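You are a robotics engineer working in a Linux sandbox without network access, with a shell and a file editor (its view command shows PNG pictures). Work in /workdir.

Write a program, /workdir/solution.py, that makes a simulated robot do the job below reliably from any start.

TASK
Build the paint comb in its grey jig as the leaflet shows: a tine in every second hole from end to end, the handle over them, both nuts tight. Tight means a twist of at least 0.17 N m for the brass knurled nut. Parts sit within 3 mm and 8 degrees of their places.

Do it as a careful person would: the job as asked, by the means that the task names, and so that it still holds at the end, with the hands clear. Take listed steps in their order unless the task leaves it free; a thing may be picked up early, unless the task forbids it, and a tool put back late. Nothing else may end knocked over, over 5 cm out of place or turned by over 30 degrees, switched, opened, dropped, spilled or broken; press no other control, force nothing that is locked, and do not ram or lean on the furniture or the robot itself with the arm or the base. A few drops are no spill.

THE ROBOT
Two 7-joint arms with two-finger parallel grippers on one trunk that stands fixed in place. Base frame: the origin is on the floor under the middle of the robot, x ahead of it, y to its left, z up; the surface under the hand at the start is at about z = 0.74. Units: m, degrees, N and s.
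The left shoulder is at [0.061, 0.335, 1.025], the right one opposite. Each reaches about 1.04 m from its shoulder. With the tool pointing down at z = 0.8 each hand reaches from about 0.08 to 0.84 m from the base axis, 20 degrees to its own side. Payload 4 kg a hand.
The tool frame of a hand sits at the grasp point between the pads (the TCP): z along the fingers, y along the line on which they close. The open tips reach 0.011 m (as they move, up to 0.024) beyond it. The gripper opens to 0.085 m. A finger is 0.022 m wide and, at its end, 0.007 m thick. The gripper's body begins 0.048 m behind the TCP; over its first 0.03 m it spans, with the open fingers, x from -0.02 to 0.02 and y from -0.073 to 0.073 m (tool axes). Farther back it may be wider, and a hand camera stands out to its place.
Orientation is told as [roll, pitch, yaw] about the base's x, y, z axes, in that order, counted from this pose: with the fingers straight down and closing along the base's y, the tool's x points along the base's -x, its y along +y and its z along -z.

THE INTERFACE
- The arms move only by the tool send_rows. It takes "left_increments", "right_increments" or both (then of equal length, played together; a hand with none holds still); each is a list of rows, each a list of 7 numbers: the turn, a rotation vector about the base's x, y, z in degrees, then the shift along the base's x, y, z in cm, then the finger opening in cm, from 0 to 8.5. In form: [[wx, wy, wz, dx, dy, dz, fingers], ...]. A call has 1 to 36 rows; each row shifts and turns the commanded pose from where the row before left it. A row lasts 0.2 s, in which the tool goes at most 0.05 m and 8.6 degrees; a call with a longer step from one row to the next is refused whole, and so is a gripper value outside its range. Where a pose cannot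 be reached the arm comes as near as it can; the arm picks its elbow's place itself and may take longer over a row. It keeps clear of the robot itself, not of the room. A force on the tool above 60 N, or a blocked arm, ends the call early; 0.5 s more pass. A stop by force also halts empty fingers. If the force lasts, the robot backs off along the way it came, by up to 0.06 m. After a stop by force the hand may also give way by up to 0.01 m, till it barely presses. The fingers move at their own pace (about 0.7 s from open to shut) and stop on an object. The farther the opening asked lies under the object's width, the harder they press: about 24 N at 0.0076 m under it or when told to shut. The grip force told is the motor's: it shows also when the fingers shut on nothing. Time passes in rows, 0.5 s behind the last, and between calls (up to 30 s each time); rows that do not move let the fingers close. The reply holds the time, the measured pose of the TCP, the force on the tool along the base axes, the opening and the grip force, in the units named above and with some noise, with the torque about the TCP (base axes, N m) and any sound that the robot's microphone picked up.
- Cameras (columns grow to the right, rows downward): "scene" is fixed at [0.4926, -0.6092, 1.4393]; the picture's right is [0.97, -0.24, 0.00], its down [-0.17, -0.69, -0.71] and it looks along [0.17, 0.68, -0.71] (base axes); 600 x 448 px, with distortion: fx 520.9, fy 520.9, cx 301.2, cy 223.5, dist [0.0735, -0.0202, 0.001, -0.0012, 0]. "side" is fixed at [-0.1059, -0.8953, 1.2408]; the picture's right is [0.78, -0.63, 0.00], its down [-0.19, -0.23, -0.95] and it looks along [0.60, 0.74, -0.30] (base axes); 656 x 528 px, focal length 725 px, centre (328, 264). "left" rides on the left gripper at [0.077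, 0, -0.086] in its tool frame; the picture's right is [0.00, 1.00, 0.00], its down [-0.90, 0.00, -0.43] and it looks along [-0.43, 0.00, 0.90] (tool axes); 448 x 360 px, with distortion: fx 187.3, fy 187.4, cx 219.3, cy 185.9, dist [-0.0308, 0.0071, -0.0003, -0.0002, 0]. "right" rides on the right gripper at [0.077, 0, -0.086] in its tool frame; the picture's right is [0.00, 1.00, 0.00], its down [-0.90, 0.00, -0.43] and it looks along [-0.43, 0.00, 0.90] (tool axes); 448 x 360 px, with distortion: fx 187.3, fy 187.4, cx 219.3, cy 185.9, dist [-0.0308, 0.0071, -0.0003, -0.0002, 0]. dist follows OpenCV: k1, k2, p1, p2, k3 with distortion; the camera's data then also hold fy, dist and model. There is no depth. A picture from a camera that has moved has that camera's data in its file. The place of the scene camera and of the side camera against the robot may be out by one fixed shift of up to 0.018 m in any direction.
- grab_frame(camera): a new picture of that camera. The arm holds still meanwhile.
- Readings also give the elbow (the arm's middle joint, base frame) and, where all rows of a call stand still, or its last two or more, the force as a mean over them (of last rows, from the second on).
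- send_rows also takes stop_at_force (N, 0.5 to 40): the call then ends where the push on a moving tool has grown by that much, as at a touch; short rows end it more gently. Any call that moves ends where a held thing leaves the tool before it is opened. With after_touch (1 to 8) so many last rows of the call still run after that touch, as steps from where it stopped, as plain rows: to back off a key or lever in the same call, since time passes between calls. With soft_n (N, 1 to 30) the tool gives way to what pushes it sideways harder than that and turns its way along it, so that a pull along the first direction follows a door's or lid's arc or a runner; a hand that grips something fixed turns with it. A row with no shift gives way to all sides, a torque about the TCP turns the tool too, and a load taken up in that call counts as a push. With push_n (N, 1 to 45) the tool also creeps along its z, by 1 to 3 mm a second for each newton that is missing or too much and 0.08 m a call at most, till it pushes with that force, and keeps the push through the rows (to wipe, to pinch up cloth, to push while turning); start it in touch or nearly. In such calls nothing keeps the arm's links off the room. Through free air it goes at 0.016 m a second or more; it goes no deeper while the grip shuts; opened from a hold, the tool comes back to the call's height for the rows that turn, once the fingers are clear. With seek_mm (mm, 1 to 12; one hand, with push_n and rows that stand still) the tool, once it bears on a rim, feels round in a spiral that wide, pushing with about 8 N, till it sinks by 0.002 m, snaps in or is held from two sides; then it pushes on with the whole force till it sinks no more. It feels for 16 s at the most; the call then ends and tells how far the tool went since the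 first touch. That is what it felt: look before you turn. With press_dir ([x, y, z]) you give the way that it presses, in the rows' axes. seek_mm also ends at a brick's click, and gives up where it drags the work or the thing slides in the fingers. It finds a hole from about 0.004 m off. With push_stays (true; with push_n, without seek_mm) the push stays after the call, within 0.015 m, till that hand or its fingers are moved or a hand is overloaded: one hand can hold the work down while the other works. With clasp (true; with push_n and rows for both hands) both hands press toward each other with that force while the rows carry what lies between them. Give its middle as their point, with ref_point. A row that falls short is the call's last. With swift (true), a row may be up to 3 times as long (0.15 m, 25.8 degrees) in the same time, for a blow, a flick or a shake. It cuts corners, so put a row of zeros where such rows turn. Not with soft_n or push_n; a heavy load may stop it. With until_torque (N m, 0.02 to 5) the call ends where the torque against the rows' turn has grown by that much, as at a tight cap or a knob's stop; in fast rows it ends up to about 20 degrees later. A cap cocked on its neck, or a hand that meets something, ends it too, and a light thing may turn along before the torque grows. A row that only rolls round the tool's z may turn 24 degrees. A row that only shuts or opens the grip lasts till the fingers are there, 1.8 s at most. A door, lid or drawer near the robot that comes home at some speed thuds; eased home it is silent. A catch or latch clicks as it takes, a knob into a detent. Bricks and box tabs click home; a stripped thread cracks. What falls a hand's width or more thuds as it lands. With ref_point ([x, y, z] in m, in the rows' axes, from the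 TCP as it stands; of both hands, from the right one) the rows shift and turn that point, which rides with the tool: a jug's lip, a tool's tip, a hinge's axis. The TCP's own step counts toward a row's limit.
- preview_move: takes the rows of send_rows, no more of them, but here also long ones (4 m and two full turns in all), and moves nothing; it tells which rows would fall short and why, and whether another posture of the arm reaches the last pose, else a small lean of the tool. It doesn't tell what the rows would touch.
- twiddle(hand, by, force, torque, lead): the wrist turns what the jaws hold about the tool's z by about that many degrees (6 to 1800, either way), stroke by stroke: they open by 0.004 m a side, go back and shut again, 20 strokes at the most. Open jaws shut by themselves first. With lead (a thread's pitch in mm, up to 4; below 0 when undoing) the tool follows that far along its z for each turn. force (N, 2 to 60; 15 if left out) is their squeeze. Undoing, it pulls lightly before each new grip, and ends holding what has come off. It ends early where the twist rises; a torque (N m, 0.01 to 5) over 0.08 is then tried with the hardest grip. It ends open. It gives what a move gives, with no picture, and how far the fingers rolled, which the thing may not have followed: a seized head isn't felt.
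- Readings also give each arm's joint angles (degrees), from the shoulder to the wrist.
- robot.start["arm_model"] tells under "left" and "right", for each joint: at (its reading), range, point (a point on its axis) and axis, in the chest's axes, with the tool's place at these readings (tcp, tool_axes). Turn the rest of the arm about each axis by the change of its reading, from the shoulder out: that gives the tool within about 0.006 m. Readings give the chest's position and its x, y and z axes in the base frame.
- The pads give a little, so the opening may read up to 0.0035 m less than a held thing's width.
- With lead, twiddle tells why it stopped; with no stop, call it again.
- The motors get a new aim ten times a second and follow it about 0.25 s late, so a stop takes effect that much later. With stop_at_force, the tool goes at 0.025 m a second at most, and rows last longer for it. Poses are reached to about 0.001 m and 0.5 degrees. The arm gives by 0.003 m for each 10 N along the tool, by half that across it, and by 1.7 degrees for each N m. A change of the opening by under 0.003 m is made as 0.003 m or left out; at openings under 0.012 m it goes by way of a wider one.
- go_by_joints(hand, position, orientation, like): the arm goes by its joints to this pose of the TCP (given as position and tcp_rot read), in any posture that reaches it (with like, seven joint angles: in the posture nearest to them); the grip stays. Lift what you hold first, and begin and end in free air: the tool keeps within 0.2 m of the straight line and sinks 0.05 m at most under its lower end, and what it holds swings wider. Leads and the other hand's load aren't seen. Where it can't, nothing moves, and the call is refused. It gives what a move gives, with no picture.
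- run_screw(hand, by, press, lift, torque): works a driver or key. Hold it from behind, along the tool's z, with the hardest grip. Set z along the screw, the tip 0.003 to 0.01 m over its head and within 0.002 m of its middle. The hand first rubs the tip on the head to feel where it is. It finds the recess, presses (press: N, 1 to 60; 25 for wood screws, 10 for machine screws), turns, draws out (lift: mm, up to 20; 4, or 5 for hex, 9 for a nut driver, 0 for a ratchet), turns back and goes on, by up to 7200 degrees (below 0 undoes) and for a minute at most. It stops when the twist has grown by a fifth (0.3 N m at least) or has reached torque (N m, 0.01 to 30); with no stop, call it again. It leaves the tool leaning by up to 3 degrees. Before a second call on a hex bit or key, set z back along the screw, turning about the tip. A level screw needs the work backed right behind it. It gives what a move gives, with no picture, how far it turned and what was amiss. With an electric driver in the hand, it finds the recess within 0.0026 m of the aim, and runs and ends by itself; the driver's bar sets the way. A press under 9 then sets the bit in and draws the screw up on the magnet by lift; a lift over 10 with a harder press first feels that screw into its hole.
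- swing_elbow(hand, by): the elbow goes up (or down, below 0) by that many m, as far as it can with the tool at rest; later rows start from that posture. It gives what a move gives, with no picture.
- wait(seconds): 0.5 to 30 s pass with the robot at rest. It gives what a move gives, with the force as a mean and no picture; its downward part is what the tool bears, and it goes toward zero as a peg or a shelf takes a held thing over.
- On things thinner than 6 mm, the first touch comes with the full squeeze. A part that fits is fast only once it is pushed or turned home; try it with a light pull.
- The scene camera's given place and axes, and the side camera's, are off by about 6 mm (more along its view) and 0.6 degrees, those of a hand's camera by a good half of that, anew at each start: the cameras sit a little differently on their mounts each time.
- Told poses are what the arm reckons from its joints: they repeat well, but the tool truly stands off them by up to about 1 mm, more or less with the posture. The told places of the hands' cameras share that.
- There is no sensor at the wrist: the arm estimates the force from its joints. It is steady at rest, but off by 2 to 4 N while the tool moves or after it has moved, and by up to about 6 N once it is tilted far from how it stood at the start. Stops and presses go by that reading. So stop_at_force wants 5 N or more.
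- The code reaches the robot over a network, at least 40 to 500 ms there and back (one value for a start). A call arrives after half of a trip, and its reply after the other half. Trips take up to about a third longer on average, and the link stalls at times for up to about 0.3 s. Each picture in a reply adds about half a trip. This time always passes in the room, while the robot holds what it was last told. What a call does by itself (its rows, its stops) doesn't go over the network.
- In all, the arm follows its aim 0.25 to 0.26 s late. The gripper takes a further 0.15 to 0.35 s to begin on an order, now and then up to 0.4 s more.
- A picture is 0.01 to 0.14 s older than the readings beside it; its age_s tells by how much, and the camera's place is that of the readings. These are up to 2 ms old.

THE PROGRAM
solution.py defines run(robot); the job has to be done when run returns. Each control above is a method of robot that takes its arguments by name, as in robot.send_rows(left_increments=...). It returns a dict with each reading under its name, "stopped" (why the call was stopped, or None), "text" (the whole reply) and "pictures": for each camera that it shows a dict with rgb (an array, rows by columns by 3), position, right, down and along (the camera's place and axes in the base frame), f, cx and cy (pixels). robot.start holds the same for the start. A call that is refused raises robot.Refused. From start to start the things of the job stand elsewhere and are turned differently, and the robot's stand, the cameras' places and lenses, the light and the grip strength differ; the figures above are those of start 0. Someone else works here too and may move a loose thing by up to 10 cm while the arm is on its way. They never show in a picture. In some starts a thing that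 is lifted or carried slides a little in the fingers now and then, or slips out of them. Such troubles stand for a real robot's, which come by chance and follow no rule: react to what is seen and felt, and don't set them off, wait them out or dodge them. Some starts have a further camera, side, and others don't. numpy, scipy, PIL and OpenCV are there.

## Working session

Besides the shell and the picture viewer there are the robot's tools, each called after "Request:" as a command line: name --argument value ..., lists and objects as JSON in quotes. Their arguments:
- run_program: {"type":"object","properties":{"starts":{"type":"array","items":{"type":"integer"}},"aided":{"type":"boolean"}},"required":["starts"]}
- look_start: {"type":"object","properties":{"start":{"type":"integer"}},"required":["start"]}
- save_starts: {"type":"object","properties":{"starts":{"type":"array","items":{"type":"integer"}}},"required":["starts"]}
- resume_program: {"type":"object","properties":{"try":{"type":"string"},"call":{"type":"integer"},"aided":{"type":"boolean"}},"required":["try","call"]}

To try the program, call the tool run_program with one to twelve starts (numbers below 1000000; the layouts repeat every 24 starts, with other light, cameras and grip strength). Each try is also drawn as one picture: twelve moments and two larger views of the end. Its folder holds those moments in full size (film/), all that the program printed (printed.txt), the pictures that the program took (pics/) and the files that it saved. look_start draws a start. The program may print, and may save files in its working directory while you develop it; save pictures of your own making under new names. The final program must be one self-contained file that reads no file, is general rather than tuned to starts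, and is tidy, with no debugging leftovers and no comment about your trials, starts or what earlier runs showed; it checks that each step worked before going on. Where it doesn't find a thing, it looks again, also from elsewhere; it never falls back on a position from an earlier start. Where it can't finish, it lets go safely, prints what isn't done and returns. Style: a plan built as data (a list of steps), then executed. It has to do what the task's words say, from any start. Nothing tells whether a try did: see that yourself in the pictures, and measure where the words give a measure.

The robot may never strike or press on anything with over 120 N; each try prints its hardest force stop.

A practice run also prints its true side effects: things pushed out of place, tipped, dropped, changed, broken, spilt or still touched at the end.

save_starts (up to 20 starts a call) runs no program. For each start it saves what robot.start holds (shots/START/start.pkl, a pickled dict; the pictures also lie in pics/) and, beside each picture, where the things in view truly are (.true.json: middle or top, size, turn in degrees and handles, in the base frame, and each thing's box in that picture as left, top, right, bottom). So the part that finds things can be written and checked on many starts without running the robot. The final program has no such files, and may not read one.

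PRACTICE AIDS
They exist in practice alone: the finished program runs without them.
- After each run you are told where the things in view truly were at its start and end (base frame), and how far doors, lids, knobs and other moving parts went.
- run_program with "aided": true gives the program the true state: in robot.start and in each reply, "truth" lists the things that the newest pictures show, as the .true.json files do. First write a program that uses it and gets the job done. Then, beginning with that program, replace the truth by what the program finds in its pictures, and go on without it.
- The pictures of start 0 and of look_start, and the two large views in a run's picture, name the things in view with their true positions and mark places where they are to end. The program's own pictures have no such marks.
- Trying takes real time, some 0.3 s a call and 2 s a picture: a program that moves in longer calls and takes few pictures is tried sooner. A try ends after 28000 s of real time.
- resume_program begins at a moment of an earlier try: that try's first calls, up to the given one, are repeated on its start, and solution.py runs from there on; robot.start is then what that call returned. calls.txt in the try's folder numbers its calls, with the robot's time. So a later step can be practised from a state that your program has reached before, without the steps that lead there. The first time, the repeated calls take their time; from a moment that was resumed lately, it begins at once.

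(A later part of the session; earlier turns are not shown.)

```bash
cd /workdir && cat src/d_plan.py
```

```text
# ------------------------------------------------------------------ choosing grips

PLAY = 0.014                  # how much wider than a thing the fingers come down on it
STEEPEST = 71                 # tilt of a hand
UNTURNED = 200                # the cost of laying a thing down as it hangs


def probes(step_x, step_y, count):
    """Offsets on a grid, the nearest first; those along x count as nearer."""
    grid = sorted(product(range(-5, 6), range(-3, 4)), key=lambda k: k[0] ** 2 + 3 * k[1] ** 2)
    return [shift(i * step_x, j * step_y) for i, j in grid[:count]]


@dataclass(frozen=True)
class Fitting:
    """How a part goes into its seat."""
    entry: float              # how far it is lowered past the rim
    fall: float               # how far it falls from there when it is let go
    slack: float              # by how much the lowering may stop short
    spots: list               # where it is tried, counted from the seat


FITTINGS = {BAR: Fitting(POCKET_DEPTH, 0, 0.0035, probes(0.002, 0.0013, 15)),
            TINE: Fitting(SHAFT - 0.012, 0.012, 0.024, probes(0.0014, 0.0013, 33)),
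            HANDLE: Fitting(STUD_HEIGHT, 0, 0.005, probes(0.002, 0.0013, 15)),
            NUT: Fitting(STUD_HEIGHT - PLATE_HEIGHT - THREAD_LENGTH, 0, 0.003, probes(0.0015, 0.0015, 24))}


@dataclass
class Hold:
    """A way to take a thing."""
    cost: float
    hand: Hand
    grip: Grip
    opening: float
    pose: np.ndarray          # of the hand


def steepness(pose):
    return tilt(pose) / 2 + (tilt(pose) / 15) ** 2


def holds(hand, model, thing):
    """The ways to take a thing as it lies. A round one may be taken askew; it then turns in the fingers."""
    for grip in model.grips:
        across = model.is_round and grip.axis == 1
        if across:
            lines = [frame(yaw=bearing(thing[:2, 2]) + turn)[:3, 1] for turn in range(0, 360, 15)]
        elif model.is_round:
            lines = [frame(yaw=bearing(thing[:2, 2]) + turn)[:3, 1] for turn in (90, 270) if abs(thing[2, 2]) < 0.4]
        else:
            lines = [sign * thing[:3, grip.axis] for sign in (1, -1)]
        for line in lines:
            skew = abs(line @ thing[:3, 2]) * across
            if skew < 0.8 and abs(line[2]) < 0.75:
                base = frame(apply(thing, grip.centre), bearing(line) - 90, 0, degrees(asin(line[2])))
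                cost = grip.cost + (30 + 100 * skew) * (skew > 0.1)
                for lean in range(-70, 66, 5):
                    pose = base @ grasp(grip, lean)
                    for play in (PLAY, PLAY / 2, PLAY * 2)[:3 if skew > 0.1 else 2]:
                        yield Hold(cost + steepness(pose) + max(lean, 0) / 2 + 500 * abs(play - PLAY), hand, grip,
                                   round(grip.width + play, 3), pose)


def in_hand(model, thing, hand_pose):
    """A thing's pose in a hand's frame; a round thing is counted as spun till its y or x is along the hand's y or z."""
    held = inverse(hand_pose) @ thing
    spin = bearing(held[1, :2]) - 90 if abs(held[1, 2]) < 0.1 else bearing(held[2, :2])
    return held @ frame(yaw=spin) if model.is_round else held


def stance(hand, pose, opening, rise, points):
    """The cost of having a hand at a pose, and rising from there, among these points of things."""
    if tilt(pose) > STEEPEST or not (hand.reaches(pose) and hand.reaches(raised(pose, rise))):
        return np.inf
    room = 1000 * clearance(pose, opening, points)
    return (hand.twist(pose) / 50) ** 2 + 0.25 * (10 - room) ** 2 if room > 1 else np.inf


def seatings(model, seat, held):
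    """The poses, with their costs, in which a thing that is held so can be let go in its seat."""
    if abs(held[1, 2]) > 0.1:
        return []
    poses = [raised(seat, FITTINGS[model].fall) @ frame(yaw=turn) for turn in range(0, 360, 15 if model.is_round else 180)]
    return [(steepness(pose @ inverse(held)), pose) for pose in poses if tilt(pose @ inverse(held)) < 52]


def restings(model, held, opening, work, points):
    """The poses, with their costs, in which a thing that is held so can be let go on the table near the robot.

    A tine is laid across the robot's front. Other things are stood upright, or tipped so that they fall upright;
    one that is upside down is first turned onto its side.
    """
    if model is TINE:
        attitudes = [(0, frame(lean=sign * LYING_TILT)) for sign in (1, -1)]
    elif model is NUT:
        attitudes = [(abs(tip), frame(lean=tip)) for tip in (*range(-30, 31, 5), -95, 95)]
    else:
        attitudes = [(abs(tip), frame(roll=tip)) for tip in (*range(-40, 41, 5), -125, 125)]
    choices = []
    for cost, attitude in attitudes + [(UNTURNED, shift(*-held[:3, 3]) @ held)]:
        hand_pose = attitude @ inverse(held)
        bottom = lowest(model.placed(attitude))
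        drop = max(bottom - underside(hand_pose, opening), 0)
        if tilt(hand_pose) < STEEPEST:
            middle = apply(attitude, filling(model).mean(0))
            choices.append((cost + 3000 * drop + steepness(hand_pose) / 2, shift(*-middle[:2], drop - bottom) @ attitude))
    plan, goals = cKDTree(points[:, :2]), []
    for (cost, pose), yaw in product(sorted(choices, key=lambda choice: choice[0])[:2],
                                     range(90, 450, 180 if model is TINE else 45)):
        pose = frame(yaw=yaw) @ pose
        footprint = apply(pose, filling(model))[:, :2]
        for aside in (0, -0.07, 0.07, -0.14, 0.14):
            spot = np.array([max(0.40, NEAR_EDGE - footprint[:, 0].min()), work[1, 3] + aside])
            room = 1000 * plan.query(footprint + spot, distance_upper_bound=0.06)[0].min()
            if room > 10:
                goals.append((cost + 50 * abs(aside) + 0.01 * max(60 - room, 0) ** 2, shift(*spot, TABLE) @ pose))
    return goals
```

```bash
cd /workdir && sed -n 1,330p src/e_job.py
```

```text
# ------------------------------------------------------------------ the job

JIG_SEAT = shift(z=-POCKET_FLOOR)
TIGHT = 0.21                  # N m
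CALIBRATING = ((-125, 0, 0.90, 20), (-45, 0.07, 0.93, -20), (35, 0, 0.89, 0), (110, 0.05, 0.94, 0))
SURVEYING = tuple((twist, -0.075, 0.89, 0) for twist in (-135, -45, 45, 135))


def aligned(pose, like):
    """The same lie of a thing that looks alike from both ends, with the heading nearer to another pose's."""
    return pose if pose[:3, 0] @ like[:3, 0] >= 0 else pose @ frame(yaw=180)


def agrees(one, other, distance, turn):
    return apart(one, other) < distance and turn_between(one, other) < turn


def in_seat(model, pose, seat):
    off = inverse(seat) @ aligned(pose, seat)
    ends = np.zeros((1, 3)) if model.is_round else np.outer(STUD_PLACES, (1, 0, 0))
    aside = 0.006 if model is NUT else 0.0035
    return np.all(abs(apply(off, ends) - ends) < (aside, aside, 0.0035)) and tilt(off) < 10


class Job:
    """Knows where the things are. The work is the bar's seat in the jig; all other seats are counted from it."""

    def __init__(self, robot):
        self.robot = robot
        self.hands = {side: Hand(robot, side) for side in ("left", "right")}
        self.hand = None          # the hand that is out over the table
        self.work = None
        self.fitted = []          # models and their seats
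        self.loose = {model: [] for model in (BAR, HANDLE, RACK, TINE, NUT)}
        self.lost = {}            # for a model, a place that wants a close look
        self.failed = []          # poses of a hand at which a grip came to nothing

    def use(self, hand):
        """Takes the other hand out of the way."""
        if hand is not self.hand:
            next(other for other in self.hands.values() if other is not hand).park()
            self.hand = hand
        return hand

    def things(self, but=()):
        things = [(model, pose) for model, poses in self.loose.items() for pose in poses
                  if not any(pose is other for other in but)]
        if self.work is not None:
            things += [(model, self.work @ seat) for model, seat in [(JIG, JIG_SEAT)] + self.fitted]
        return things

    def points(self, but=()):
        return np.vstack([apply(pose, filling(model)) for model, pose in self.things(but)] + [np.zeros(3)])

    def skyline(self):
        """A height at which a load passes over everything."""
        return self.points()[:, 2].max() + 0.015

    def forget(self, model, thing):
        self.loose[model] = [pose for pose in self.loose[model] if pose is not thing]

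    def recover(self, trouble):
        for hand in self.hands.values():
            hand.resync()
        if isinstance(trouble, Slip):
            self.lost[trouble.model] = trouble.pose

    # Finding the loose things

    def calibrate(self, hand, model, things):
        """Finds how a camera sits on its hand, from four views of these things. Returns the views, if they agree."""
        middle = frame(np.mean([pose[:3, 3] for pose in things], axis=0))
        views = hand.circle(middle, CALIBRATING)
        things, sightings = find(views[0], model, middle, 0.2) or things, []
        marks = [(0, 0, model.plan[2])] if model.is_round else np.linspace(model.holes[0], model.holes[-1], 3)
        for view, (number, thing) in product(views, enumerate(things)):
            pose, score = refit(view, model, thing, 1.4 * model.freedom)
            view.items.append((model, pose, "%.2f" % score)) #DBG
            if score > 0.45:
                sightings.append((view, number, view.project(apply(pose, marks))))
        if len({view for view, _, _ in sightings}) < len(views):
            trace("sightings", len(sightings)) #DBG
            return None
        mount, things, miss = adjust_mount(things, leeway(20, 20, 10, 0, 2, 5), marks, sightings)
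        level = min(model.levels, key=lambda level: abs(level - things[0][2, 3]))
        if all(abs(thing[2, 3] - level) < 0.004 and tilt(thing) < 1 for thing in things):
            things = [frame((*thing[:2, 3], level), angles(thing)[0]) for thing in things]
            mount, _, miss = adjust_mount(things, leeway(20, 20, 0.5, 0, 0.2, 5), marks, sightings)
        trace("mount", hand.side, brief(mount), round(miss, 2), len(sightings), model.name, brief(things[0])) #DBG
        if miss > 0.7:
            return None
        hand.mount = mount
        for view in views:
            view.remount(mount)
        return views

    def take_stock(self, views, model, place):
        """Brings what is known of one kind of thing round a place up to date. Returns whether none is missing."""
        before, wanted = self.loose[model], model.count - sum(other is model for other, _ in self.fitted)
        others = cKDTree(self.points(before))
        fits = []
        for pose, score in locate(views, model, place, 0.22, self.things(before)):
            if model is NUT and apart(pose, place) < 0.03 and pose[:3, 2] @ place[:3, 2] < 0:
                pose = pose @ OTHER_FACE    # its faces look alike, so it is taken to lie as it was let go
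            if lowest(model.placed(pose)) < BOARD + 0.008 or others.query(apply(pose, filling(model)))[0].min() < 0.01:
                fits.append((pose, score - 0.08 * sum(apart(pose, missed) < 0.03 for missed in self.failed)))
        outer = [pose for pose in before if apart(pose, place) > 0.12]
        unmoved = [pose for pose in outer if any(apart(pose, other) < 0.01 for other, _ in fits)]
        fits = [(pose, score) for pose, score in fits if all(apart(pose, other) > 0.01 for other in unmoved)]
        unseen = [pose for pose in outer if not any(pose is other for other in unmoved)]
        self.loose[model] = (unmoved + distinct(model, fits) + unseen)[:wanted]
        complete = len(self.loose[model]) == wanted
        vague = [pose for pose, score in fits if score > (model.least_score if complete else 0.35)
                 and apart(pose, place) > 0.07 and (score < 0.75 or tilt(pose) > 5)]
        if vague:
            self.lost[model] = min(vague, key=lambda pose: apart(pose, place))
        racked = [pose[:3, 3] for pose in self.loose[TINE] if abs(pose[2, 3] - TINE.levels[0]) < 0.004]
        if len(racked) == TINE.count:
            self.loose[RACK] = [frame((*np.mean(racked, 0)[:2], BOARD), bearing(longest_direction(racked)))]
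        trace("stock", model.name, [brief(pose) for pose in self.loose[model]], "vague" * len(vague)) #DBG
        return complete

    def search(self, model):
        """Looks from four sides where a thing was lost, and then at other places till none is missing."""
        start = self.lost.get(model, self.work)
        places = sorted((frame((x, y, TABLE)) for x in (0.45, 0.69) for y in (-0.27, 0, 0.27, 0.54)),
                        key=lambda place: -apart(place, start))
        for _ in range(10):
            if model not in self.lost and not places:
                break
            place = self.lost.pop(model) if model in self.lost else places.pop()
            hand = min(self.hands.values(), key=lambda hand: apart(place, frame(hand.shoulder)) - 0.08 * (hand is self.hand))
            views = self.use(hand).circle(place, SURVEYING)
            if self.take_stock(views, model, place) and model not in self.lost:
                break
        if not self.loose[model]:
            self.failed.clear()
            raise Setback(f"no {model.name} was found")

    # Finding the work

    def long_parts(self):
        """The jig and the topmost long part in it, with their seats."""
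        return [(JIG, JIG_SEAT)] + [part for part in self.fitted if not part[0].is_round][-1:]

    def fit_work(self, view, guess, freedom, coming=()):
        """Fits the work as a whole and then by its top. Returns its pose, a score and whether the top was seen well."""
        solids = [solid for model, seat in (*self.fitted, *coming) for solid in model.placed(guess @ seat)]
        sights = []
        for model, seat in self.long_parts():
            top = model.placed(guess @ seat)[0][:, 2].max()
            above = [solid for solid in solids if not (model is HANDLE and np.ptp(solid, axis=0).max() > 0.05)]
            sights.append((view.without(above, top + 0.002), model.moved(seat)))
        pose, score = fit(sights, guess, freedom)
        finer, agreement = fit(sights[-1:], pose, leeway(1, 1, 0, 0, 0, 0.5))
        view.items += [(model, finer @ seat, "%.2f/%.2f" % (score, agreement)) for model, seat in self.long_parts()] #DBG
        if score > 0.35: trace("work", brief(finer), round(score, 2), round(agreement, 2), brief(inverse(guess) @ finer)) #DBG
        return (finer, score, True) if agreement > 0.5 else (pose, score, False)

    def spot_work(self, view, around, radius, coming):
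        """Looks for the work within a radius of a pose. Returns whether it was seen."""
        guesses = [] if self.work is None else [self.work]
        for model, seat in self.long_parts():
            for pose in candidates(view, model, TABLE + POCKET_FLOOR + seat[2, 3], around[:2, 3], radius):
                outwards = frame(yaw=bearing(pose[:3, 3] - self.hands["left"].shoulder))
                guess = aligned(pose, outwards if self.work is None else self.work) @ inverse(seat)
                guesses.append(self.fit_work(view, guess, JIG.freedom, coming)[0])
        pose, score, _ = max((self.fit_work(view, guess, JIG.freedom, coming) for guess in guesses if guess[0, 3] > NEAR_EDGE),
                             key=lambda entry: entry[1], default=(None, 0, False))
        if score > JIG.least_score:
            self.work = pose
        return score > JIG.least_score

    def scan_for_work(self, coming):
        """Looks from above, and then from one place after another, till the work is seen."""
        hand = self.hand
        ways = [(hand, pose) for pose in hand.lookouts()]
        ways.insert(0, (hand, frame((hand.aim[0] - 0.05, hand.aim[1], 1.0), angles(ways[0][1])[0])))
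        if not hand.load:
            ways += [(other, pose) for other in self.hands.values() if other is not hand for pose in other.lookouts()]
        for hand, pose in ways:
            self.use(hand).travel(pose, None if hand.load else 0.085)
            if self.spot_work(hand.examine(), hand.pose, 0.4, coming):
                return
        raise Setback("the jig was not found")

    def across_work(self, hand):
        """A pose from which the camera sees the work from end to end, also past a long load."""
        poses = [frame((*self.work[:2, 3], 0.95), angles(self.work)[0] + turn) @ shift(0.05) for turn in (-90, 90)]
        return min((pose for pose in poses if abs(hand.twist(pose)) < 150),
                   key=lambda pose: abs(hand.twist(pose) - hand.twist(hand.pose))
                   + 3000 * np.linalg.norm(hand.shortfall(pose)))

    def find_work(self, coming=()):
        """Finds the work afresh, till a view across it shows it where it was last seen."""
        hand = self.hand
        for _ in range(4):
            before = self.work
            if before is not None:
                self.use(hand).travel(self.across_work(hand))
                if self.spot_work(hand.examine(), before, 0.13, coming):
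                    if agrees(self.work, before, 0.03, 15):
                        return
                    continue
            self.scan_for_work(coming)
        raise Setback("the jig was not seen to stand still")

    def visit_work(self, hand, viewpoint, coming=()):
        """Brings the hand to a viewpoint, which depends on the work, and measures the work from there."""
        for _ in range(3):
            self.use(hand).travel(viewpoint(), over=self.skyline() if hand.load else 0.87)
            view = hand.examine()
            pose, score, exact = self.fit_work(view, self.work, leeway(3, 3, 0, 0, 0, 1), coming)
            if score > 0.4 and agrees(pose, self.work, 0.006 if exact else 0.009, 2.5):
                if exact and self.fitted:   # from so near, the bare jig shows only one of its ends
                    self.work = pose
                return view
            self.find_work(coming)
        raise Setback("the jig is not where it was seen")

    # Planning

    def manages(self, hand, pose):
        _, lean, roll = angles(pose)
        return -37 < lean < 15 and abs(roll) < 15 or self.use(hand).manages(pose)

    def ending(self, hand, model, held, width, seat, points, limit=np.inf):
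        """The cost and the pose of the best way to let go of a load in a seat or, with no seat, on the table."""
        opening = round(width + PLAY, 3)
        goals = restings(model, held, opening, self.work, points) if seat is None else seatings(model, self.work @ seat, held)
        rise = 0.03 if seat is None else FITTINGS[model].entry + 0.01
        goals = [(cost + stance(hand, pose @ inverse(held), opening, rise, points), pose) for cost, pose in goals if cost < limit]
        return next(((cost, pose) for cost, pose in sorted(goals, key=lambda goal: goal[0])
                     if cost < limit and self.manages(hand, pose @ inverse(held))), (np.inf, None))

    def plan(self, model, thing, seat):
        """The best hold on a thing with which it can be brought to a seat or, with no seat, to the table."""
        options = [hold for hand in self.hands.values() for hold in holds(hand, model, thing)]
        for hold in options:
            hold.cost += 4 * (hold.hand is not self.hand) + 30 * sum(agrees(hold.pose, pose, 0.03, 30) for pose in self.failed)
        here, there, floor = self.points(), self.points([thing]), lowest(model.placed(thing))
        best, least, limit, endings = None, np.inf, np.inf, {}
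        for hold in sorted(options, key=lambda hold: hold.cost):
            if hold.cost > limit:
                break
            held = in_hand(model, thing, hold.pose)
            key = hold.hand, tuple(held.round(3).ravel())
            if endings.get(key) == np.inf or underside(hold.pose, hold.opening) < floor + 0.001:
                continue
            cost = hold.cost + stance(hold.hand, hold.pose, hold.opening, FITTINGS[model].entry + 0.02, here)
            if cost < limit:
                if key not in endings:
                    endings[key] = self.ending(hold.hand, model, held, hold.grip.width, seat, there, least - hold.cost)[0]
                if cost + endings[key] < least and self.manages(hold.hand, hold.pose):
                    best, least = hold, cost + endings[key]
                    limit = min(limit, cost + 10 if seat is None and endings[key] < UNTURNED else least)
        trace("plan", model.name, brief(thing), "relay" * (seat is None), round(least, 1), best and (best.hand.side, brief(best.pose), best.grip.centre)) #DBG
        return best

    # Handling

    def pick(self, model, thing, hold, trusted):
        """Comes down on a thing, grips and lifts it. One that is not trusted to lie there must be seen first."""
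        def sighted(reach, turn):
            view = hand.look().without(others, above=apply(thing, model.middle)[2] + 0.015)
            freedom = leeway(reach, reach, 0) if model.is_round else leeway(reach, reach, reach / 4, 0, 0, turn)
            seen, score = recheck(view, model, pose @ held, freedom)
            trace("sighted", model.name, brief(seen), round(score, 2), "off", brief(inverse(pose) @ seen @ inverse(held))) #DBG
            view.items.append((model, seen, "%.2f" % score)) #DBG
            return seen @ inverse(held) if score > 0.45 and agrees(seen, pose @ held, 0.002 * reach, 3 * turn) else None

        hand, pose, held = self.use(hold.hand), hold.pose, in_hand(model, thing, hold.pose)
        self.forget(model, thing)
        self.lost[model] = thing
        others = [solid for other, place in self.things() for solid in other.placed(place)]
        hand.travel(pose @ shift(z=max(0.045, 0.87 - pose[2, 3])), hold.opening)
        seen = sighted(4, 1.5)
        if seen is None and not trusted:
            raise Setback(f"the {model.name} is not where it was seen")
        pose = pose if seen is None else seen
        hand.move(hand.nearest(pose @ shift(z=0.035)))
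        hand.feel(pose, 0.004)
        seen = sighted(2, 0.7)
        pose = pose if seen is None else seen
        off = abs((inverse(hand.pose) @ pose)[:3, 3])
        there = np.all(off < (0.007, 0.004, 0.004))
        if there and np.any(off[:2] > (0.0015, 0.001)):
            hand.move(pose)
        if not (there and hand.shut_on(hold.grip)):
            self.failed.append(pose)
            hand.opening = hold.opening
            hand.run(hand.still())
            hand.back_off(0.05)
            raise Setback(f"the fingers did not shut on the {model.name}")
        del self.lost[model]
        off = inverse(hand.pose) @ pose
        hand.load, hand.held = model, frame(off[:3, 3] * (1, 0, 1), lean=angles(off)[1]) @ held
        self.lift(hand)

    def lift(self, hand):
        """Takes the load up; one that lies under the bar is first drawn out from there."""
        load = apply(inverse(self.work) @ hand.pose @ hand.held, filling(hand.load))
        if self.fitted and load[:, 2].max() < 0.005 and np.all(abs(load[:, :2]) < (0.11, 0.02), axis=1).any():
            side = np.sign((inverse(self.work) @ hand.pose @ shift(z=0.05))[1, 3])
            hand.rise(0.008)
            hand.feel(hand.nearest(shift(*(0.075 * side * self.work[:3, 1])) @ hand.aimed), 0.005, force=10)
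        upright = tilt(hand.pose @ hand.held) < 20 and hand.load is TINE
        hand.rise(SHAFT + 0.008 if upright else 0.035, 0.012)

    def put_down(self, hand):
        """Lays the load on a free part of the table in front of the robot."""
        model = hand.load
        rest = self.ending(hand, model, hand.held, hand.width, None, self.points())[1]
        if rest is None:
            rest = hand.pose @ hand.held
            rest = raised(rest, TABLE - lowest(model.placed(rest)))
        else:
            hand.travel(raised(rest @ inverse(hand.held), 0.025), over=self.skyline())
        trace("rest", brief(rest), brief(rest @ inverse(hand.held))) #DBG
        hand.feel(raised(rest @ inverse(hand.held), -0.001), 0.003)
        self.lost[model] = hand.pose @ hand.held @ shift(*model.middle)
        hand.rise(0.001)
        hand.release()
        hand.back_off(0.05)

    def sight_stud(self, view, seat):
        """Sets the work right by the stud that a nut is to go on."""
        guess = raised(self.work @ seat, -THREAD_LENGTH)
        stud, score = refit(view, STUD, guess, STUD.freedom)
        trace("stud", brief(stud), round(score, 2), brief(inverse(guess) @ stud)) #DBG
```

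```bash
cd /workdir && sed -n '331,$p' src/e_job.py
```

```text
        view.items.append((STUD, stud, "%.2f" % score)) #DBG
        if score > STUD.least_score:
            self.work = shift(*(stud - guess)[:3, 3]) @ self.work

    def insert(self, hand, seat):
        """Lowers the load into its seat, trying one spot after another, and lets go of it there."""
        def goal(spot=np.eye(4)):
            return self.work @ ending @ spot @ inverse(hand.held)

        def viewpoint():
            nonlocal ending
            pose = self.ending(hand, model, hand.held, hand.width, seat, self.points())[1]
            if pose is None:
                self.put_down(hand)
                raise Setback(f"the {model.name} has to be gripped anew")
            ending = inverse(self.work) @ pose
            if model.is_round:
                return raised(goal(shift(0.022 if model is NUT else 0)), fitting.entry + 0.014)
            return min((raised(goal(shift(y=aside)), fitting.entry + 0.03) for aside in (-0.04, 0.04)),
                       key=lambda pose: apart(pose, frame(hand.shoulder)))

        model, fitting, ending = hand.load, FITTINGS[hand.load], None
        for attempt, spot in enumerate(fitting.spots):
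            if attempt % (len(fitting.spots) // 3 if model.is_round else 3) == 0:
                view = self.visit_work(hand, viewpoint)
                if model is NUT:
                    self.sight_stud(view, seat)
                elif not model.is_round:
                    hand.move(raised(goal(spot), fitting.entry + 0.008))
                    hand.examine()
            hand.move(raised(goal(spot), fitting.entry + (0.007 if attempt == 0 else 0.004)))
            trace("aim", model.name, attempt, "off", brief(inverse(self.work @ ending) @ hand.pose @ hand.held)) #DBG
            left = self.sink(hand, goal(spot), fitting)
            trace("sunk", model.name, round(left * 1000, 1)) #DBG
            if left < -0.0038:
                if model is NUT:            # its thread takes from one face only
                    hand.held = hand.held @ OTHER_FACE
                break
            if left < fitting.slack:
                hand.resync()
                hand.rise(0.001)
                hand.release()
                hand.rise(0.03)
                return
            if model is TINE and abs(left - fitting.entry) < 0.008:
                hand.held = inverse(hand.pose) @ raised(hand.pose @ hand.held, fitting.entry - left)
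            hand.rise(max(fitting.entry - left, 0) + 0.004, 0.005)
        hand.rise(fitting.entry + 0.01, 0.005)
        self.put_down(hand)
        self.find_work()
        raise Setback(f"the {model.name} did not go into its seat")

    @staticmethod
    def sink(hand, goal, fitting):
        """Lowers the load as far as it goes. Returns the height by which the hand stays above its goal."""
        def left():
            return hand.pose[2, 3] - goal[2, 3]

        if hand.load is not NUT and hand.feel(raised(goal, fitting.entry - 0.005), 0.0015) > 0.002:
            return left()
        if fitting.entry > 0.02:
            hand.feel(goal if fitting.fall else raised(goal, 0.004), 0.004, force=8)
        if not fitting.fall:
            hand.feel(raised(goal, -0.008), force=8)
        return left()

    def sits(self, hand, model, seat):
        """Whether pictures show a part in its seat."""
        def viewpoint():
            if model.is_round:
                return frame((*(self.work @ seat)[:2, 3], 0.90), *hand.aim[3:5])
            return self.across_work(hand)

        views = [self.visit_work(hand, viewpoint, [(model, seat)])]
        goal, freedom = self.work @ seat, leeway(3, 3, 0)
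        if model is not TINE:
            views += hand.circle(goal, SURVEYING[1::2])
            freedom = leeway(3, 3, 4) if model.is_round else leeway(4, 3, 4, 0, 1.5, 1)
        pose, score = fit([(view.without(BAR.placed(self.work)[1:] if model is HANDLE else []), model) for view in views],
                          goal, freedom)
        trace("sits", model.name, brief(inverse(goal) @ pose), round(score, 2)) #DBG
        for view in views: view.items.append((model, pose, "%.2f" % score)) #DBG
        return score > 0.45 and in_seat(model, pose, goal)

    # The steps

    def look_over(self, side, models):
        """Checks a camera on the first of these kinds of thing that serves, and notes where they all are."""
        hand = self.use(self.hands[side])
        for lookout in hand.lookouts():
            hand.travel(lookout, 0.085)
            view = hand.look()
            for gauge in models:
                things = find(view, gauge, lookout, 0.3)
                views = things and self.calibrate(hand, gauge, things)
                if views:
                    for model in models:
                        if not self.take_stock(views, model, frame(np.mean([pose[:3, 3] for pose in things], axis=0))):
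                            for pose in find(view, model, lookout, 0.45):
                                if all(apart(pose, other) > 0.03 for other in self.loose[model]):
                                    self.lost.setdefault(model, pose)
                    return
        raise Setback("nothing was seen to stand still")

    def fit_part(self, model, seat):
        if not self.hand.load:
            trusted = model in self.lost or not self.loose[model]
            if trusted:
                self.search(model)
            thing = min(self.loose[model], key=lambda pose: apart(pose, self.work @ seat))
            if in_seat(model, thing, self.work @ seat):
                self.forget(model, thing)
                self.fitted.append((model, seat))
                return
            lies_true = not model.is_round or tilt(thing) < 1 or model is TINE and on_clear_table(thing)
            direct = self.plan(model, thing, seat) if lies_true else None
            hold = direct or self.plan(model, thing, None)
            if hold is None:
                self.lost[model] = thing
                raise Setback(f"no hand can get at the {model.name}")
            self.pick(model, thing, hold, trusted)
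            if not direct:
                self.put_down(hold.hand)
                raise Setback(f"the {model.name} was laid down for a better grip")
        self.insert(self.hand, seat)
        self.lost[model] = self.work @ seat
        if not self.sits(self.hand, model, seat):
            raise Setback(f"the {model.name} is not seen in its seat")
        del self.lost[model]
        self.fitted.append((model, seat))

    def tighten(self, seat):
        """Runs a nut down its stud, stroke by stroke, till it stands a twist."""
        def on_nut(yaw):
            return frame(axis + grip.centre, yaw) @ grasp(grip, lean)

        def arc(first, last, drop):
            count = int(np.ceil(abs(last - first) / (8 if lean else 20)))
            return sum((hand.rows_to(raised(on_nut(first + (last - first) * k / count), -drop * k / count))
                        for k in range(1, count + 1)), [])

        def viewpoint():
            nonlocal axis, middle
            axis = (self.work @ seat)[:3, 3]
            middle = hand.free_yaw(axis)
            return raised(on_nut(middle + sweep / 2), 0.05)

        if self.fitted[-1][0] is not NUT or apart(self.fitted[-1][1], seat) > 0.01:
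            self.fit_part(NUT, raised(seat, THREAD_LENGTH))
        grip, axis, middle = NUT.grips[0], (self.work @ seat)[:3, 3], 0
        for (lean, sweep), hand in product(((0, 280), (-8, 120), (-12, 120), (-16, 120), (-20, 120), (-25, 100), (-30, 80)),
                                           sorted(self.hands.values(), key=lambda hand: hand is not self.hand)):
            if all(hand.reaches(on_nut(hand.free_yaw(axis) + k * sweep / 2)) for k in (-1, 0, 1)):
                break
        else:
            raise Setback("the nut is out of reach")
        trace("screw", hand.side, lean, sweep) #DBG
        hand.opening = grip.width + PLAY
        self.visit_work(hand, viewpoint)
        viewpoint()
        if hand.feel(on_nut(middle + sweep / 2), 0.004) > 0.003:
            hand.rise(0.05)
            raise Setback("the fingers did not come down round the nut")
        needed, turned = 360 * THREAD_LENGTH / THREAD_PITCH, 0
        while turned < needed + 1500:
            height = THREAD_LENGTH * max(1 - turned / needed, 0)
            seen, score = refit(hand.look(), NUT, frame(axis + (0, 0, height)), leeway(3, 3, 0))
            trace("nut", turned, brief(inverse(frame(axis)) @ seen), round(score, 2)) #DBG
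            if score > 0.4:
                axis = axis + 0.6 * np.r_[seen[:2, 3] - axis[:2], 0]
            hand.move(on_nut(middle + sweep / 2))
            if not hand.shut_on(grip):
                hand.opening = grip.width + PLAY
                hand.run(hand.still())
                hand.rise(0.05)
                if self.fitted[-1][1] is not seat:
                    self.lost[NUT] = self.work @ self.fitted.pop()[1]
                raise Setback("the fingers did not shut on the nut")
            self.fitted[-1] = NUT, seat
            rows = arc(middle + sweep / 2, middle - sweep / 2, 0.001)
            turned += sweep
            hand.opening = grip.width + 0.009
            checking = turned > needed + 100
            hand.run(rows + hand.still() + arc(middle - sweep / 2, middle + (15 if checking else sweep / 2), 0))
            if checking:
                hand.reading = self.robot.twiddle(hand=hand.side, by=30, force=30, torque=TIGHT, lead=1)
                trace_call(hand, 0, {}) #DBG
                hand.resync()
                if "twist" in (hand.reading["stopped"] or ""):
                    break
                hand.run(hand.rows_to(on_nut(hand.aim[3])) + arc(hand.aim[3], middle + sweep / 2, 0))
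        else:
            hand.rise(0.05)
            raise Setback("the nut does not get tight")
        hand.rise(0.03)
        if not self.sits(hand, NUT, seat):
            raise Setback("the nut is tight, but not down on the handle")

    def withdraw(self):
        for hand in self.hands.values():
            if hand.load:
                self.put_down(hand)
            hand.park()


def nut_seat(place, height=0.0):
    return shift(place, 0, BAR_HEIGHT + PLATE_HEIGHT + height)


PLAN = [
    ("look over the tines and nuts", Job.look_over, "right", (TINE, NUT)),
    ("look over the bar and handle", Job.look_over, "left", (BAR, HANDLE)),
    ("find the jig", Job.find_work),
    ("lay the bar in the jig", Job.fit_part, BAR, shift()),
    *[(f"put a tine into hole {hole}", Job.fit_part, TINE, shift(*BAR.holes[hole - 1])) for hole in (1, 3, 5, 7, 9)],
    ("set the handle over the tines", Job.fit_part, HANDLE, shift(z=BAR_HEIGHT)),
    ("set the first nut on its stud", Job.fit_part, NUT, nut_seat(STUD_PLACES[0], THREAD_LENGTH)),
    ("tighten the first nut", Job.tighten, nut_seat(STUD_PLACES[0])),
    ("set the second nut on its stud", Job.fit_part, NUT, nut_seat(STUD_PLACES[1], THREAD_LENGTH)),
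    ("tighten the second nut", Job.tighten, nut_seat(STUD_PLACES[1])),
]
ATTEMPTS = 20


def perform(job, name, action, *arguments):
    """Does one step, with further attempts after a setback. Returns whether it is done."""
    for _ in range(ATTEMPTS):
        try:
            action(job, *arguments)
            return True
        except (Setback, job.robot.Refused) as trouble:
            print(f"{name}: {trouble}")
            trace("SETBACK", name, trouble) #DBG
            job.recover(trouble)
    return False


def run(robot):
    job = Job(robot)
    for number, step in enumerate(PLAN):
        if not checkpoint(job, number, step[0]): continue #DBG
        if not perform(job, *step):
            print("Not done:", "; ".join(name for name, *_ in PLAN[number:]))
            break
    else:
        print("The comb is built.")
    perform(job, "take the hands away", Job.withdraw)
```

```bash
cd /workdir && cat tmp/ed.py tmp/s.sh tmp/hy.py && ls runs | tail -8 && for r in runs/024*; do echo == $r; grep -E "stud|aim nut|sunk nut" $r/debug.txt | cut -c1-150 | head -60; done
```

```text
def sub(f,a,b):
    f='/workdir/src/'+{'a':'a_geo','b':'b_vis','c':'c_hand','d':'d_plan','e':'e_job'}.get(f,f)+'.py'
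    s=open(f).read(); assert s.count(a)==1,(f,a,s.count(a)); open(f,'w').write(s.replace(a,b))
#!/bin/bash
# s.sh run [pattern] : short story of a run
grep -hE "${2:-STEP|SETBACK|DROP|TRUE|plan |sunk|rest |Traceback|Error|screw|push}" /workdir/runs/$1/debug.txt | grep -v '^ *[0-9.]* #[0-9]*    [lr] ' | sed -E 's/-0\.0\b/0/g; s/\.0\b//g; s/\.[0-9]\b//g; s/ +/ /g; s/#[0-9]+ //; s/SETBACK .*(jig|hole [0-9]|tines|its stud|nut) (the|no) /!! \2 /; s/, \(0, 0, 0[.0-9]*\)//; s/slipped out of the fingers/slipped/' | grep -v 'slipped$' | cut -c1-${3:-150}
import re,glob,sys
for f in sorted(sum((glob.glob('/workdir/runs/'+g+'/debug.txt') for g in sys.argv[1].split(',')),[])):
    out=[]; side='?'; held=None
    for l in open(f):
        m=re.match(r'\s*[\d.]+ #\d+\s+([lr]) \d+ \(',l)
        if m: side=m.group(1)
        m=re.search(r'held (tine|nut) \((\S+) (\S+) (\S+)\|.*?\) ([\d.]+) abs',l)
        if m: held=m.groups()
        m=re.search(r'aim (tine|nut) (\d+) off \((\S+) (\S+) ',l)
        if m: aim=m.groups()
        m=re.search(r'sunk (tine|nut) (\S+)',l)
        if m and float(m.group(2))<(24 if m.group(1)=='tine' else 3): out.append(f"{side}{held[0][0]} y{held[2]} z{held[3]} q{held[4][1:] or 1}"+(f" #{aim[1]}({aim[2]},{aim[3]})" if aim[1]!='0' else ''))
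    print(f.split('/')[-2],' | '.join(out))
022_start9
023_start0
024_start101
024_start103
024_start106
024_start110
024_start113
024_start118
== runs/024_start101
 310.8 #184 STEP 10 set the first nut on its stud
 327.8 #195 stud (577.1 87.5 827.0|-13.8 0.0 0.0) 0.93 (-1.1 -0.6 0.0|0.0 0.0 0.0)
 329.6 #196 aim nut 0 off (0.1 -0.7 13.0|-0.1 0.3 -0.1)
 334.2 #198 sunk nut -0.4
 536.1 #266 STEP 12 set the second nut on its stud
 551.2 #275 stud (759.4 42.2 827.0|-14.1 0.0 0.0) 0.67 (-0.7 0.1 0.0|-0.0 0.0 0.0)
 553.1 #276 aim nut 0 off (-0.3 -0.4 12.0|0.5 -0.0 -0.1)
 557.9 #278 sunk nut -0.2
== runs/024_start103
 326.8 #171 STEP 10 set the first nut on its stud
 348.4 #181 stud (727.4 196.5 827.0|-89.8 0.0 0.0) 1.0 (-1.5 1.0 0.0|0.0 0.0 0.0)
 352.1 #183 aim nut 0 off (-0.7 0.5 14.3|-0.1 -0.1 0.1)
 357.1 #185 sunk nut 0.3
 612.0 #262 STEP 12 set the second nut on its stud
 634.2 #272 stud (727.8 6.4 827.0|-90.3 0.0 0.0) 1.0 (-0.4 0.8 0.0|-0.0 0.0 0.0)
 636.4 #273 aim nut 0 off (0.0 -0.2 11.8|-0.5 0.4 0.2)
 641.4 #275 sunk nut 0.0
== runs/024_start106
 466.5 #275 STEP 10 set the first nut on its stud
 488.2 #288 stud (583.9 66.1 827.0|2.6 0.0 0.0) 0.87 (-1.0 0.2 0.0|0.0 0.0 0.0)
 489.8 #289 aim nut 0 off (-0.1 0.8 14.6|0.3 -0.0 0.3)
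 494.2 #291 sunk nut -0.3
 653.7 #348 STEP 12 set the second nut on its stud
 682.6 #363 SETBACK set the second nut on its stud the nut has to be gripped anew
 723.9 #386 SETBACK set the second nut on its stud the nut has to be gripped anew
 757.0 #404 stud (772.1 76.3 827.0|2.5 0.0 0.0) 0.75 (1.5 2.4 0.0|-0.0 0.0 0.0)
 759.9 #406 aim nut 0 off (0.3 0.5 12.6|-0.2 -0.0 0.1)
 765.9 #409 sunk nut 0.1
== runs/024_start110
 276.0 #171 STEP 10 set the first nut on its stud
 290.5 #181 stud (677.8 244.9 827.0|-89.8 0.0 0.0) 0.81 (-0.6 1.0 0.0|0.0 0.0 0.0)
 292.0 #182 aim nut 0 off (-0.6 1.0 12.6|0.3 -0.4 -0.2)
 295.9 #184 sunk nut 5.2
 297.9 #186 aim nut 1 off (-2.2 -0.6 9.5|-0.3 0.2 -0.2)
 301.3 #188 sunk nut 5.4
 303.4 #190 aim nut 2 off (1.8 -0.3 9.4|-0.4 -0.1 0.5)
 306.7 #192 sunk nut 5.9
 308.7 #194 aim nut 3 off (1.0 -1.5 9.4|-0.4 -0.0 -0.0)
 312.1 #196 sunk nut 5.6
 314.2 #198 aim nut 4 off (0.2 1.8 8.9|-0.3 -0.2 -0.2)
 317.6 #200 sunk nut 5.6
 320.9 #203 aim nut 5 off (-2.8 -0.1 9.1|-0.3 -0.2 -0.2)
 324.4 #205 sunk nut 5.4
 327.6 #208 aim nut 6 off (-1.9 -1.1 8.4|-0.3 -0.4 -0.2)
 330.9 #210 sunk nut 5.3
 332.9 #212 aim nut 7 off (-1.9 0.2 9.2|-0.3 -0.5 -0.2)
 336.5 #214 sunk nut -0.6
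 488.4 #272 STEP 12 set the second nut on its stud
 507.0 #283 stud (678.4 55.3 827.0|-90.1 0.0 0.0) 0.93 (-0.2 1.1 0.0|-0.0 0.0 0.0)
 508.5 #284 aim nut 0 off (-0.1 0.3 12.8|0.0 -0.4 0.1)
 512.8 #286 sunk nut 5.2
 516.0 #289 aim nut 1 off (-2.2 -0.1 9.5|0.0 -0.4 0.1)
 519.8 #291 sunk nut 5.0
 521.8 #293 aim nut 2 off (2.0 0.2 9.7|-0.1 0.2 -0.1)
 525.5 #295 sunk nut 5.4
 527.5 #297 aim nut 3 off (-0.2 -1.4 8.7|-0.1 -0.0 -0.1)
 531.5 #299 sunk nut -1.0
== runs/024_start113
 361.7 #184 STEP 10 set the first nut on its stud
 381.2 #194 stud (626.9 344.1 827.0|-90.0 0.0 0.0) 0.64 (-0.9 -0.0 0.0|-0.0 0.0 0.0)
 383.3 #195 aim nut 0 off (1.0 0.4 13.5|0.1 0.5 -0.1)
 388.2 #197 sunk nut -0.2
 558.8 #257 STEP 12 set the second nut on its stud
 582.1 #269 stud (629.1 156.3 827.0|-89.7 0.0 0.0) 0.64 (0.1 1.6 0.0|-0.0 0.0 0.0)
 584.4 #270 aim nut 0 off (-0.3 0.8 13.7|0.1 -0.0 0.3)
 591.5 #273 sunk nut -0.1
== runs/024_start118
 403.7 #212 STEP 10 set the first nut on its stud
 420.1 #221 SETBACK set the first nut on its stud the nut slipped out of the fingers
 464.5 #241 SETBACK set the first nut on its stud the fingers did not shut on the nut
 511.4 #262 stud (583.5 194.0 827.0|-15.4 0.0 0.0) 1.0 (-0.8 -0.9 0.0|0.0 0.0 0.0)
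 513.6 #263 aim nut 0 off (0.6 0.5 12.5|-0.0 0.5 0.1)
 518.4 #265 sunk nut 1.0
 684.2 #323 STEP 12 set the second nut on its stud
 702.2 #333 stud (764.6 145.4 827.0|-15.2 0.0 0.0) 1.0 (0.3 0.8 0.0|-0.0 0.0 0.0)
 704.5 #334 aim nut 0 off (0.1 -0.4 11.6|0.5 0.3 -0.2)
 709.3 #336 sunk nut -0.0
```

```bash
cd /workdir && cat tmp/p1.py tmp/p2.py && cat dev/dbg.py dev/droplab.py
```

```text
exec(open('/workdir/tmp/mock.py').read())
def one(n):
    job=mkjob(n); out=[]
    for name,act,*a in PLAN:
        if act is Job.fit_part:
            m,seat=a
            if not job.loose[m]: out.append('-'); continue
            thing=min(job.loose[m],key=lambda p:apart(p,job.work@seat)); d,_=desc(job,m,thing,seat); out.append(m.name[0].upper()+':'+d); job.forget(m,thing); job.fitted.append((m,seat))
    return f'{n} '+' | '.join(out)
for o in Pool(2).map(one,range(24)): print(o)
exec(open('/workdir/tmp/mock.py').read())
def lying(x,y,z,yaw,lean=LYING_TILT): return frame((x,y,z+LYING_HEIGHT),yaw,lean)@shift(*-TINE.middle)
def one(k):
    rg=np.random.default_rng(k); n=k%24; job=mkjob(n); job.loose[BAR]=[]; job.fitted=[(BAR,shift())]; h=rg.integers(0,5)
    job.fitted+=[(TINE,shift(*BAR.holes[2*i])) for i in range(h)]; seat=shift(*BAR.holes[2*h])
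    while True:
        p=rg.uniform(-1,1,2)*((.08,.03) if k%2 else (.2,.15)); onp=abs(p[0])<.135 and abs(p[1])<.05
        w=apply(job.work,(*p,0)); T=lying(w[0],w[1],.75 if onp else TABLE,rg.uniform(0,360))
        P=job.points(); P=P[P[:,2]>.7505]
        if cKDTree(P).query(apply(T,filling(TINE)))[0].min()>.005 and w[0]<.82: break
    job.loose[TINE]=[T]; o=inverse(job.work)@T
    d,rest=desc(job,TINE,T,seat); s=f'{k} L{n} ({w[0]:.2f},{w[1]:.2f}) head>{bearing(T[:2,2]):.0f} | w({p[0]*1e3:.0f},{p[1]*1e3:.0f}) {bearing(o[:2,2]):.0f} | {d}'
    if rest is not None:
        job.loose[TINE]=[rest]; s+=' || '+desc(job,TINE,rest,seat)[0]
    return s
for o in Pool(2).map(one,range(int(sys.argv[1]),int(sys.argv[2]))): print(o)


# ---- development wrapper
import pickle, base64, traceback, time as _time
_DBG=open('debug.txt','w'); _LOG=[]; _CK={}; _S={'t':0,'calls':0,'step':''}
_MODELS={m.name:m for m in globals().values() if isinstance(m,Model)}
def brief(T): return '(%.1f %.1f %.1f|%.1f %.1f %.1f)'%(*(T[:3,3]*1e3),*angles(T))
def trace(*a): print('%6.1f #%d'%(_S['t'],_S['calls']),*[str(x).replace("'",'').replace('np.float64','') for x in a],file=_DBG,flush=True)
def trace_call(h,n,o):
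    r=h.reading; extra=[l[:150] for l in r['text'].split('\n') if not l.startswith(('left','right','chest','t:'))]
    now=np.r_[h.pose[:3,3],angles(h.pose)]; e=now-h.aim; e[3]=wrap(e[3]); e[:3]*=1e3
    trace('  ',h.side[0],n,brief(h.pose),'e[%s]'%' '.join('%.1f'%x for x in e),'F',r.get(h.side+'_mean force',h.read('ft_force')),'Tz',h.read('torque')[2],'w',h.read('grip_width'),h.read('grasp_force'),'j7',h.read('joint angles')[6],o.get('stop_at_force',''),extra or '')
def remember_view(picture,hand_pose,opening,mount):
    p=dict(picture); p['rgb']=cv2.imencode('.png',np.ascontiguousarray(p['rgb']))[1]
    items=[]; _LOG.append(dict(t=_S['t'],call=_S['calls'],step=_S['step'],picture=p,hand_pose=hand_pose,opening=opening,mount=mount,items=items,truth=_S.get('truth')))
    trace('   view',len(_LOG)-1); return items
class _Pk(pickle.Pickler):
    def persistent_id(s,o): return ('m',o.name) if isinstance(o,Model) else None
class _Un(pickle.Unpickler):
    def persistent_load(s,p): return _MODELS[p[1]]
def _state(job):
    import io; f=io.BytesIO()
    _Pk(f).dump(dict(job={k:v for k,v in vars(job).items() if k not in('robot','hands','hand')},hand=job.hand and job.hand.side,hands={s:{k:v for k,v in vars(h).items() if k not in('robot','reading')}|{'reading':{k:v for k,v in h.reading.items() if k not in('pictures','truth')}} for s,h in job.hands.items()}))
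    return f.getvalue()
def checkpoint(job,number,name):
    if RESUME and number<RESUME[0]: return False
    if number>=STOP_AT: return False
    if RESUME and number==RESUME[0]:
        import io; st=_Un(io.BytesIO(base64.b64decode(RESUME[2]))).load(); vars(job).update(st['job']); job.hand=job.hands.get(st['hand']); _S['calls']=RESUME[1]
        for s,h in job.hands.items(): vars(h).update(st['hands'][s])
    _S['step']=name; _CK[number]=(number,_S['calls'],base64.b64encode(_state(job)).decode()); trace('STEP',number,name)
    return True
class _Robot:
    def __init__(s,r): s._r=r; s.start=r.start; s.Refused=r.Refused
    def __getattr__(s,k):
        def call(**kw):
            _S['calls']+=1; r=getattr(s._r,k)(**kw); _S['t']=r.get('t',_S['t']); _S['truth']=r.get('truth',_S.get('truth')); return r
        return call
_run=run
def run(robot):
    try: _run(_Robot(robot))
    except Exception: trace(traceback.format_exc()); raise
    finally:
        for e in _LOG: e['items']=[(m.name,*r) for m,*r in e['items']]
        pickle.dump(_LOG,open('log.pkl','wb')); pickle.dump(_CK,open('ckpt.pkl','wb'))
_LAYOUTS={0: [0.628, 0.05, 0.578, 0.228], 1: [0.678, 0.15, 0.661, 0.422], 2: [0.678, 0.15, 0.68, 0.403], 3: [0.624, 0.044, 0.611, 0.322], 4: [0.728, 0.1, 0.736, 0.282], 5: [0.668, 0.065, 0.632, 0.348], 6: [0.629, 0.077, 0.612, 0.292], 7: [0.728, 0.1, 0.73, 0.299], 8: [0.684, 0.16, 0.671, 0.466], 9: [0.678, 0.25, 0.65, 0.486], 10: [0.677, 0.07, 0.615, 0.375], 11: [0.678, 0.1, 0.678, 0.377], 12: [0.628, 0.1, 0.578, 0.334], 13: [0.628, 0.05, 0.567, 0.324], 14: [0.678, 0.15, 0.679, 0.423], 15: [0.678, 0.15, 0.675, 0.554], 16: [0.628, 0.15, 0.568, 0.411], 17: [0.628, 0.25, 0.563, 0.54], 18: [0.678, 0.05, 0.625, 0.311], 19: [0.628, 0.2, 0.594, 0.397], 20: [0.678, 0.2, 0.685, 0.404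], 21: [0.628, 0.15, 0.647, 0.327], 22: [0.674, 0.17, 0.676, 0.446], 23: [0.728, 0.15, 0.684, 0.381]}
def layout_id(robot):
    T=robot.start['truth']; T=T['things'] if isinstance(T,dict) else T
    j=[t for t in T if 'jig' in t['name']][0]['centre'][:2]+[t for t in T if 'drilled' in t['name']][0]['centre'][:2]
    return min(_LAYOUTS,key=lambda s:np.abs(np.array(_LAYOUTS[s])-j).sum())
def show_truth(job,*names):
    T=job.robot.grab_frame(camera='scene').get('truth') or []
    trace('TRUTH',[(t['name'].split()[-1],t['centre'],t['yaw'],t['tilt']) for t in T if t['name'].split()[-1] in names and 'board' not in t['name']])

# ---- drop lab: the fingers open at a random moment of a carry
LAB=dict(mean={'bar':14,'tine':7,'handle':14,'nut':7},most=2,skip_tighten=True)
_L=dict(rng=None,left=None,n={},load=None)
_send=Hand.send
def send(self,rows,**o):
    if self.load and not o.get('push_n') and _L['n'].get(_S['step'],0)<LAB['most']:
        if _L['left'] is None: _L['left']=_L['rng'].exponential(LAB['mean'][self.load.name])
        dur=.2*len(rows)+.5
        if _L['left']<.2*len(rows) and len(rows)>1:
            n=max(int(_L['left']/.2)-1,0); rows=[list(r) for r in rows[:n+3]]
            for r in rows[n:]: r[6]=100*(self.width+.015)
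            _L['left']=None; _L['n'][_S['step']]=_L['n'].get(_S['step'],0)+1
            model,self.load=self.load,None; self.opening=self.width+.015
            _send(self,rows[-36:] if len(rows)<=36 else rows,**o); self.resync()
            trace('DROP',model.name,'row',n,brief(self.pose@self.held))
            raise Slip(model,self.pose@self.held)
        _L['left']=max(_L['left']-dur,0)
    return _send(self,rows,**o)
Hand.send=send
_plan=Job.plan
def plan(self,model,thing,seat):
    if seat is not None:
        T=[t for t in _S.get('truth') or [] if t['name'].endswith(model.name)]
        mid=apply(thing,(0,0,{'tine':-.0185,'nut':.0055,'bar':.0235,'handle':.0222}[model.name]))
        if T:
            t=min(T,key=lambda t:np.linalg.norm(t['centre']-mid))
            trace('TRUE',model.name,'err',np.round((mid-t['centre'])*1e3),'tilt',t['tilt'],round(tilt(thing)),'w',brief(inverse(self.work)@thing@shift(*model.middle)))
    return _plan(self,model,thing,seat)
Job.plan=plan
_run2=run
def run(robot):
    _L['rng']=np.random.default_rng(int(robot.start['pictures']['scene']['rgb'].astype(int).sum())%99991)
    if LAB['skip_tighten']: PLAN[:]=[s for s in PLAN if s[1] is not Job.tighten]
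    _run2(robot)
```

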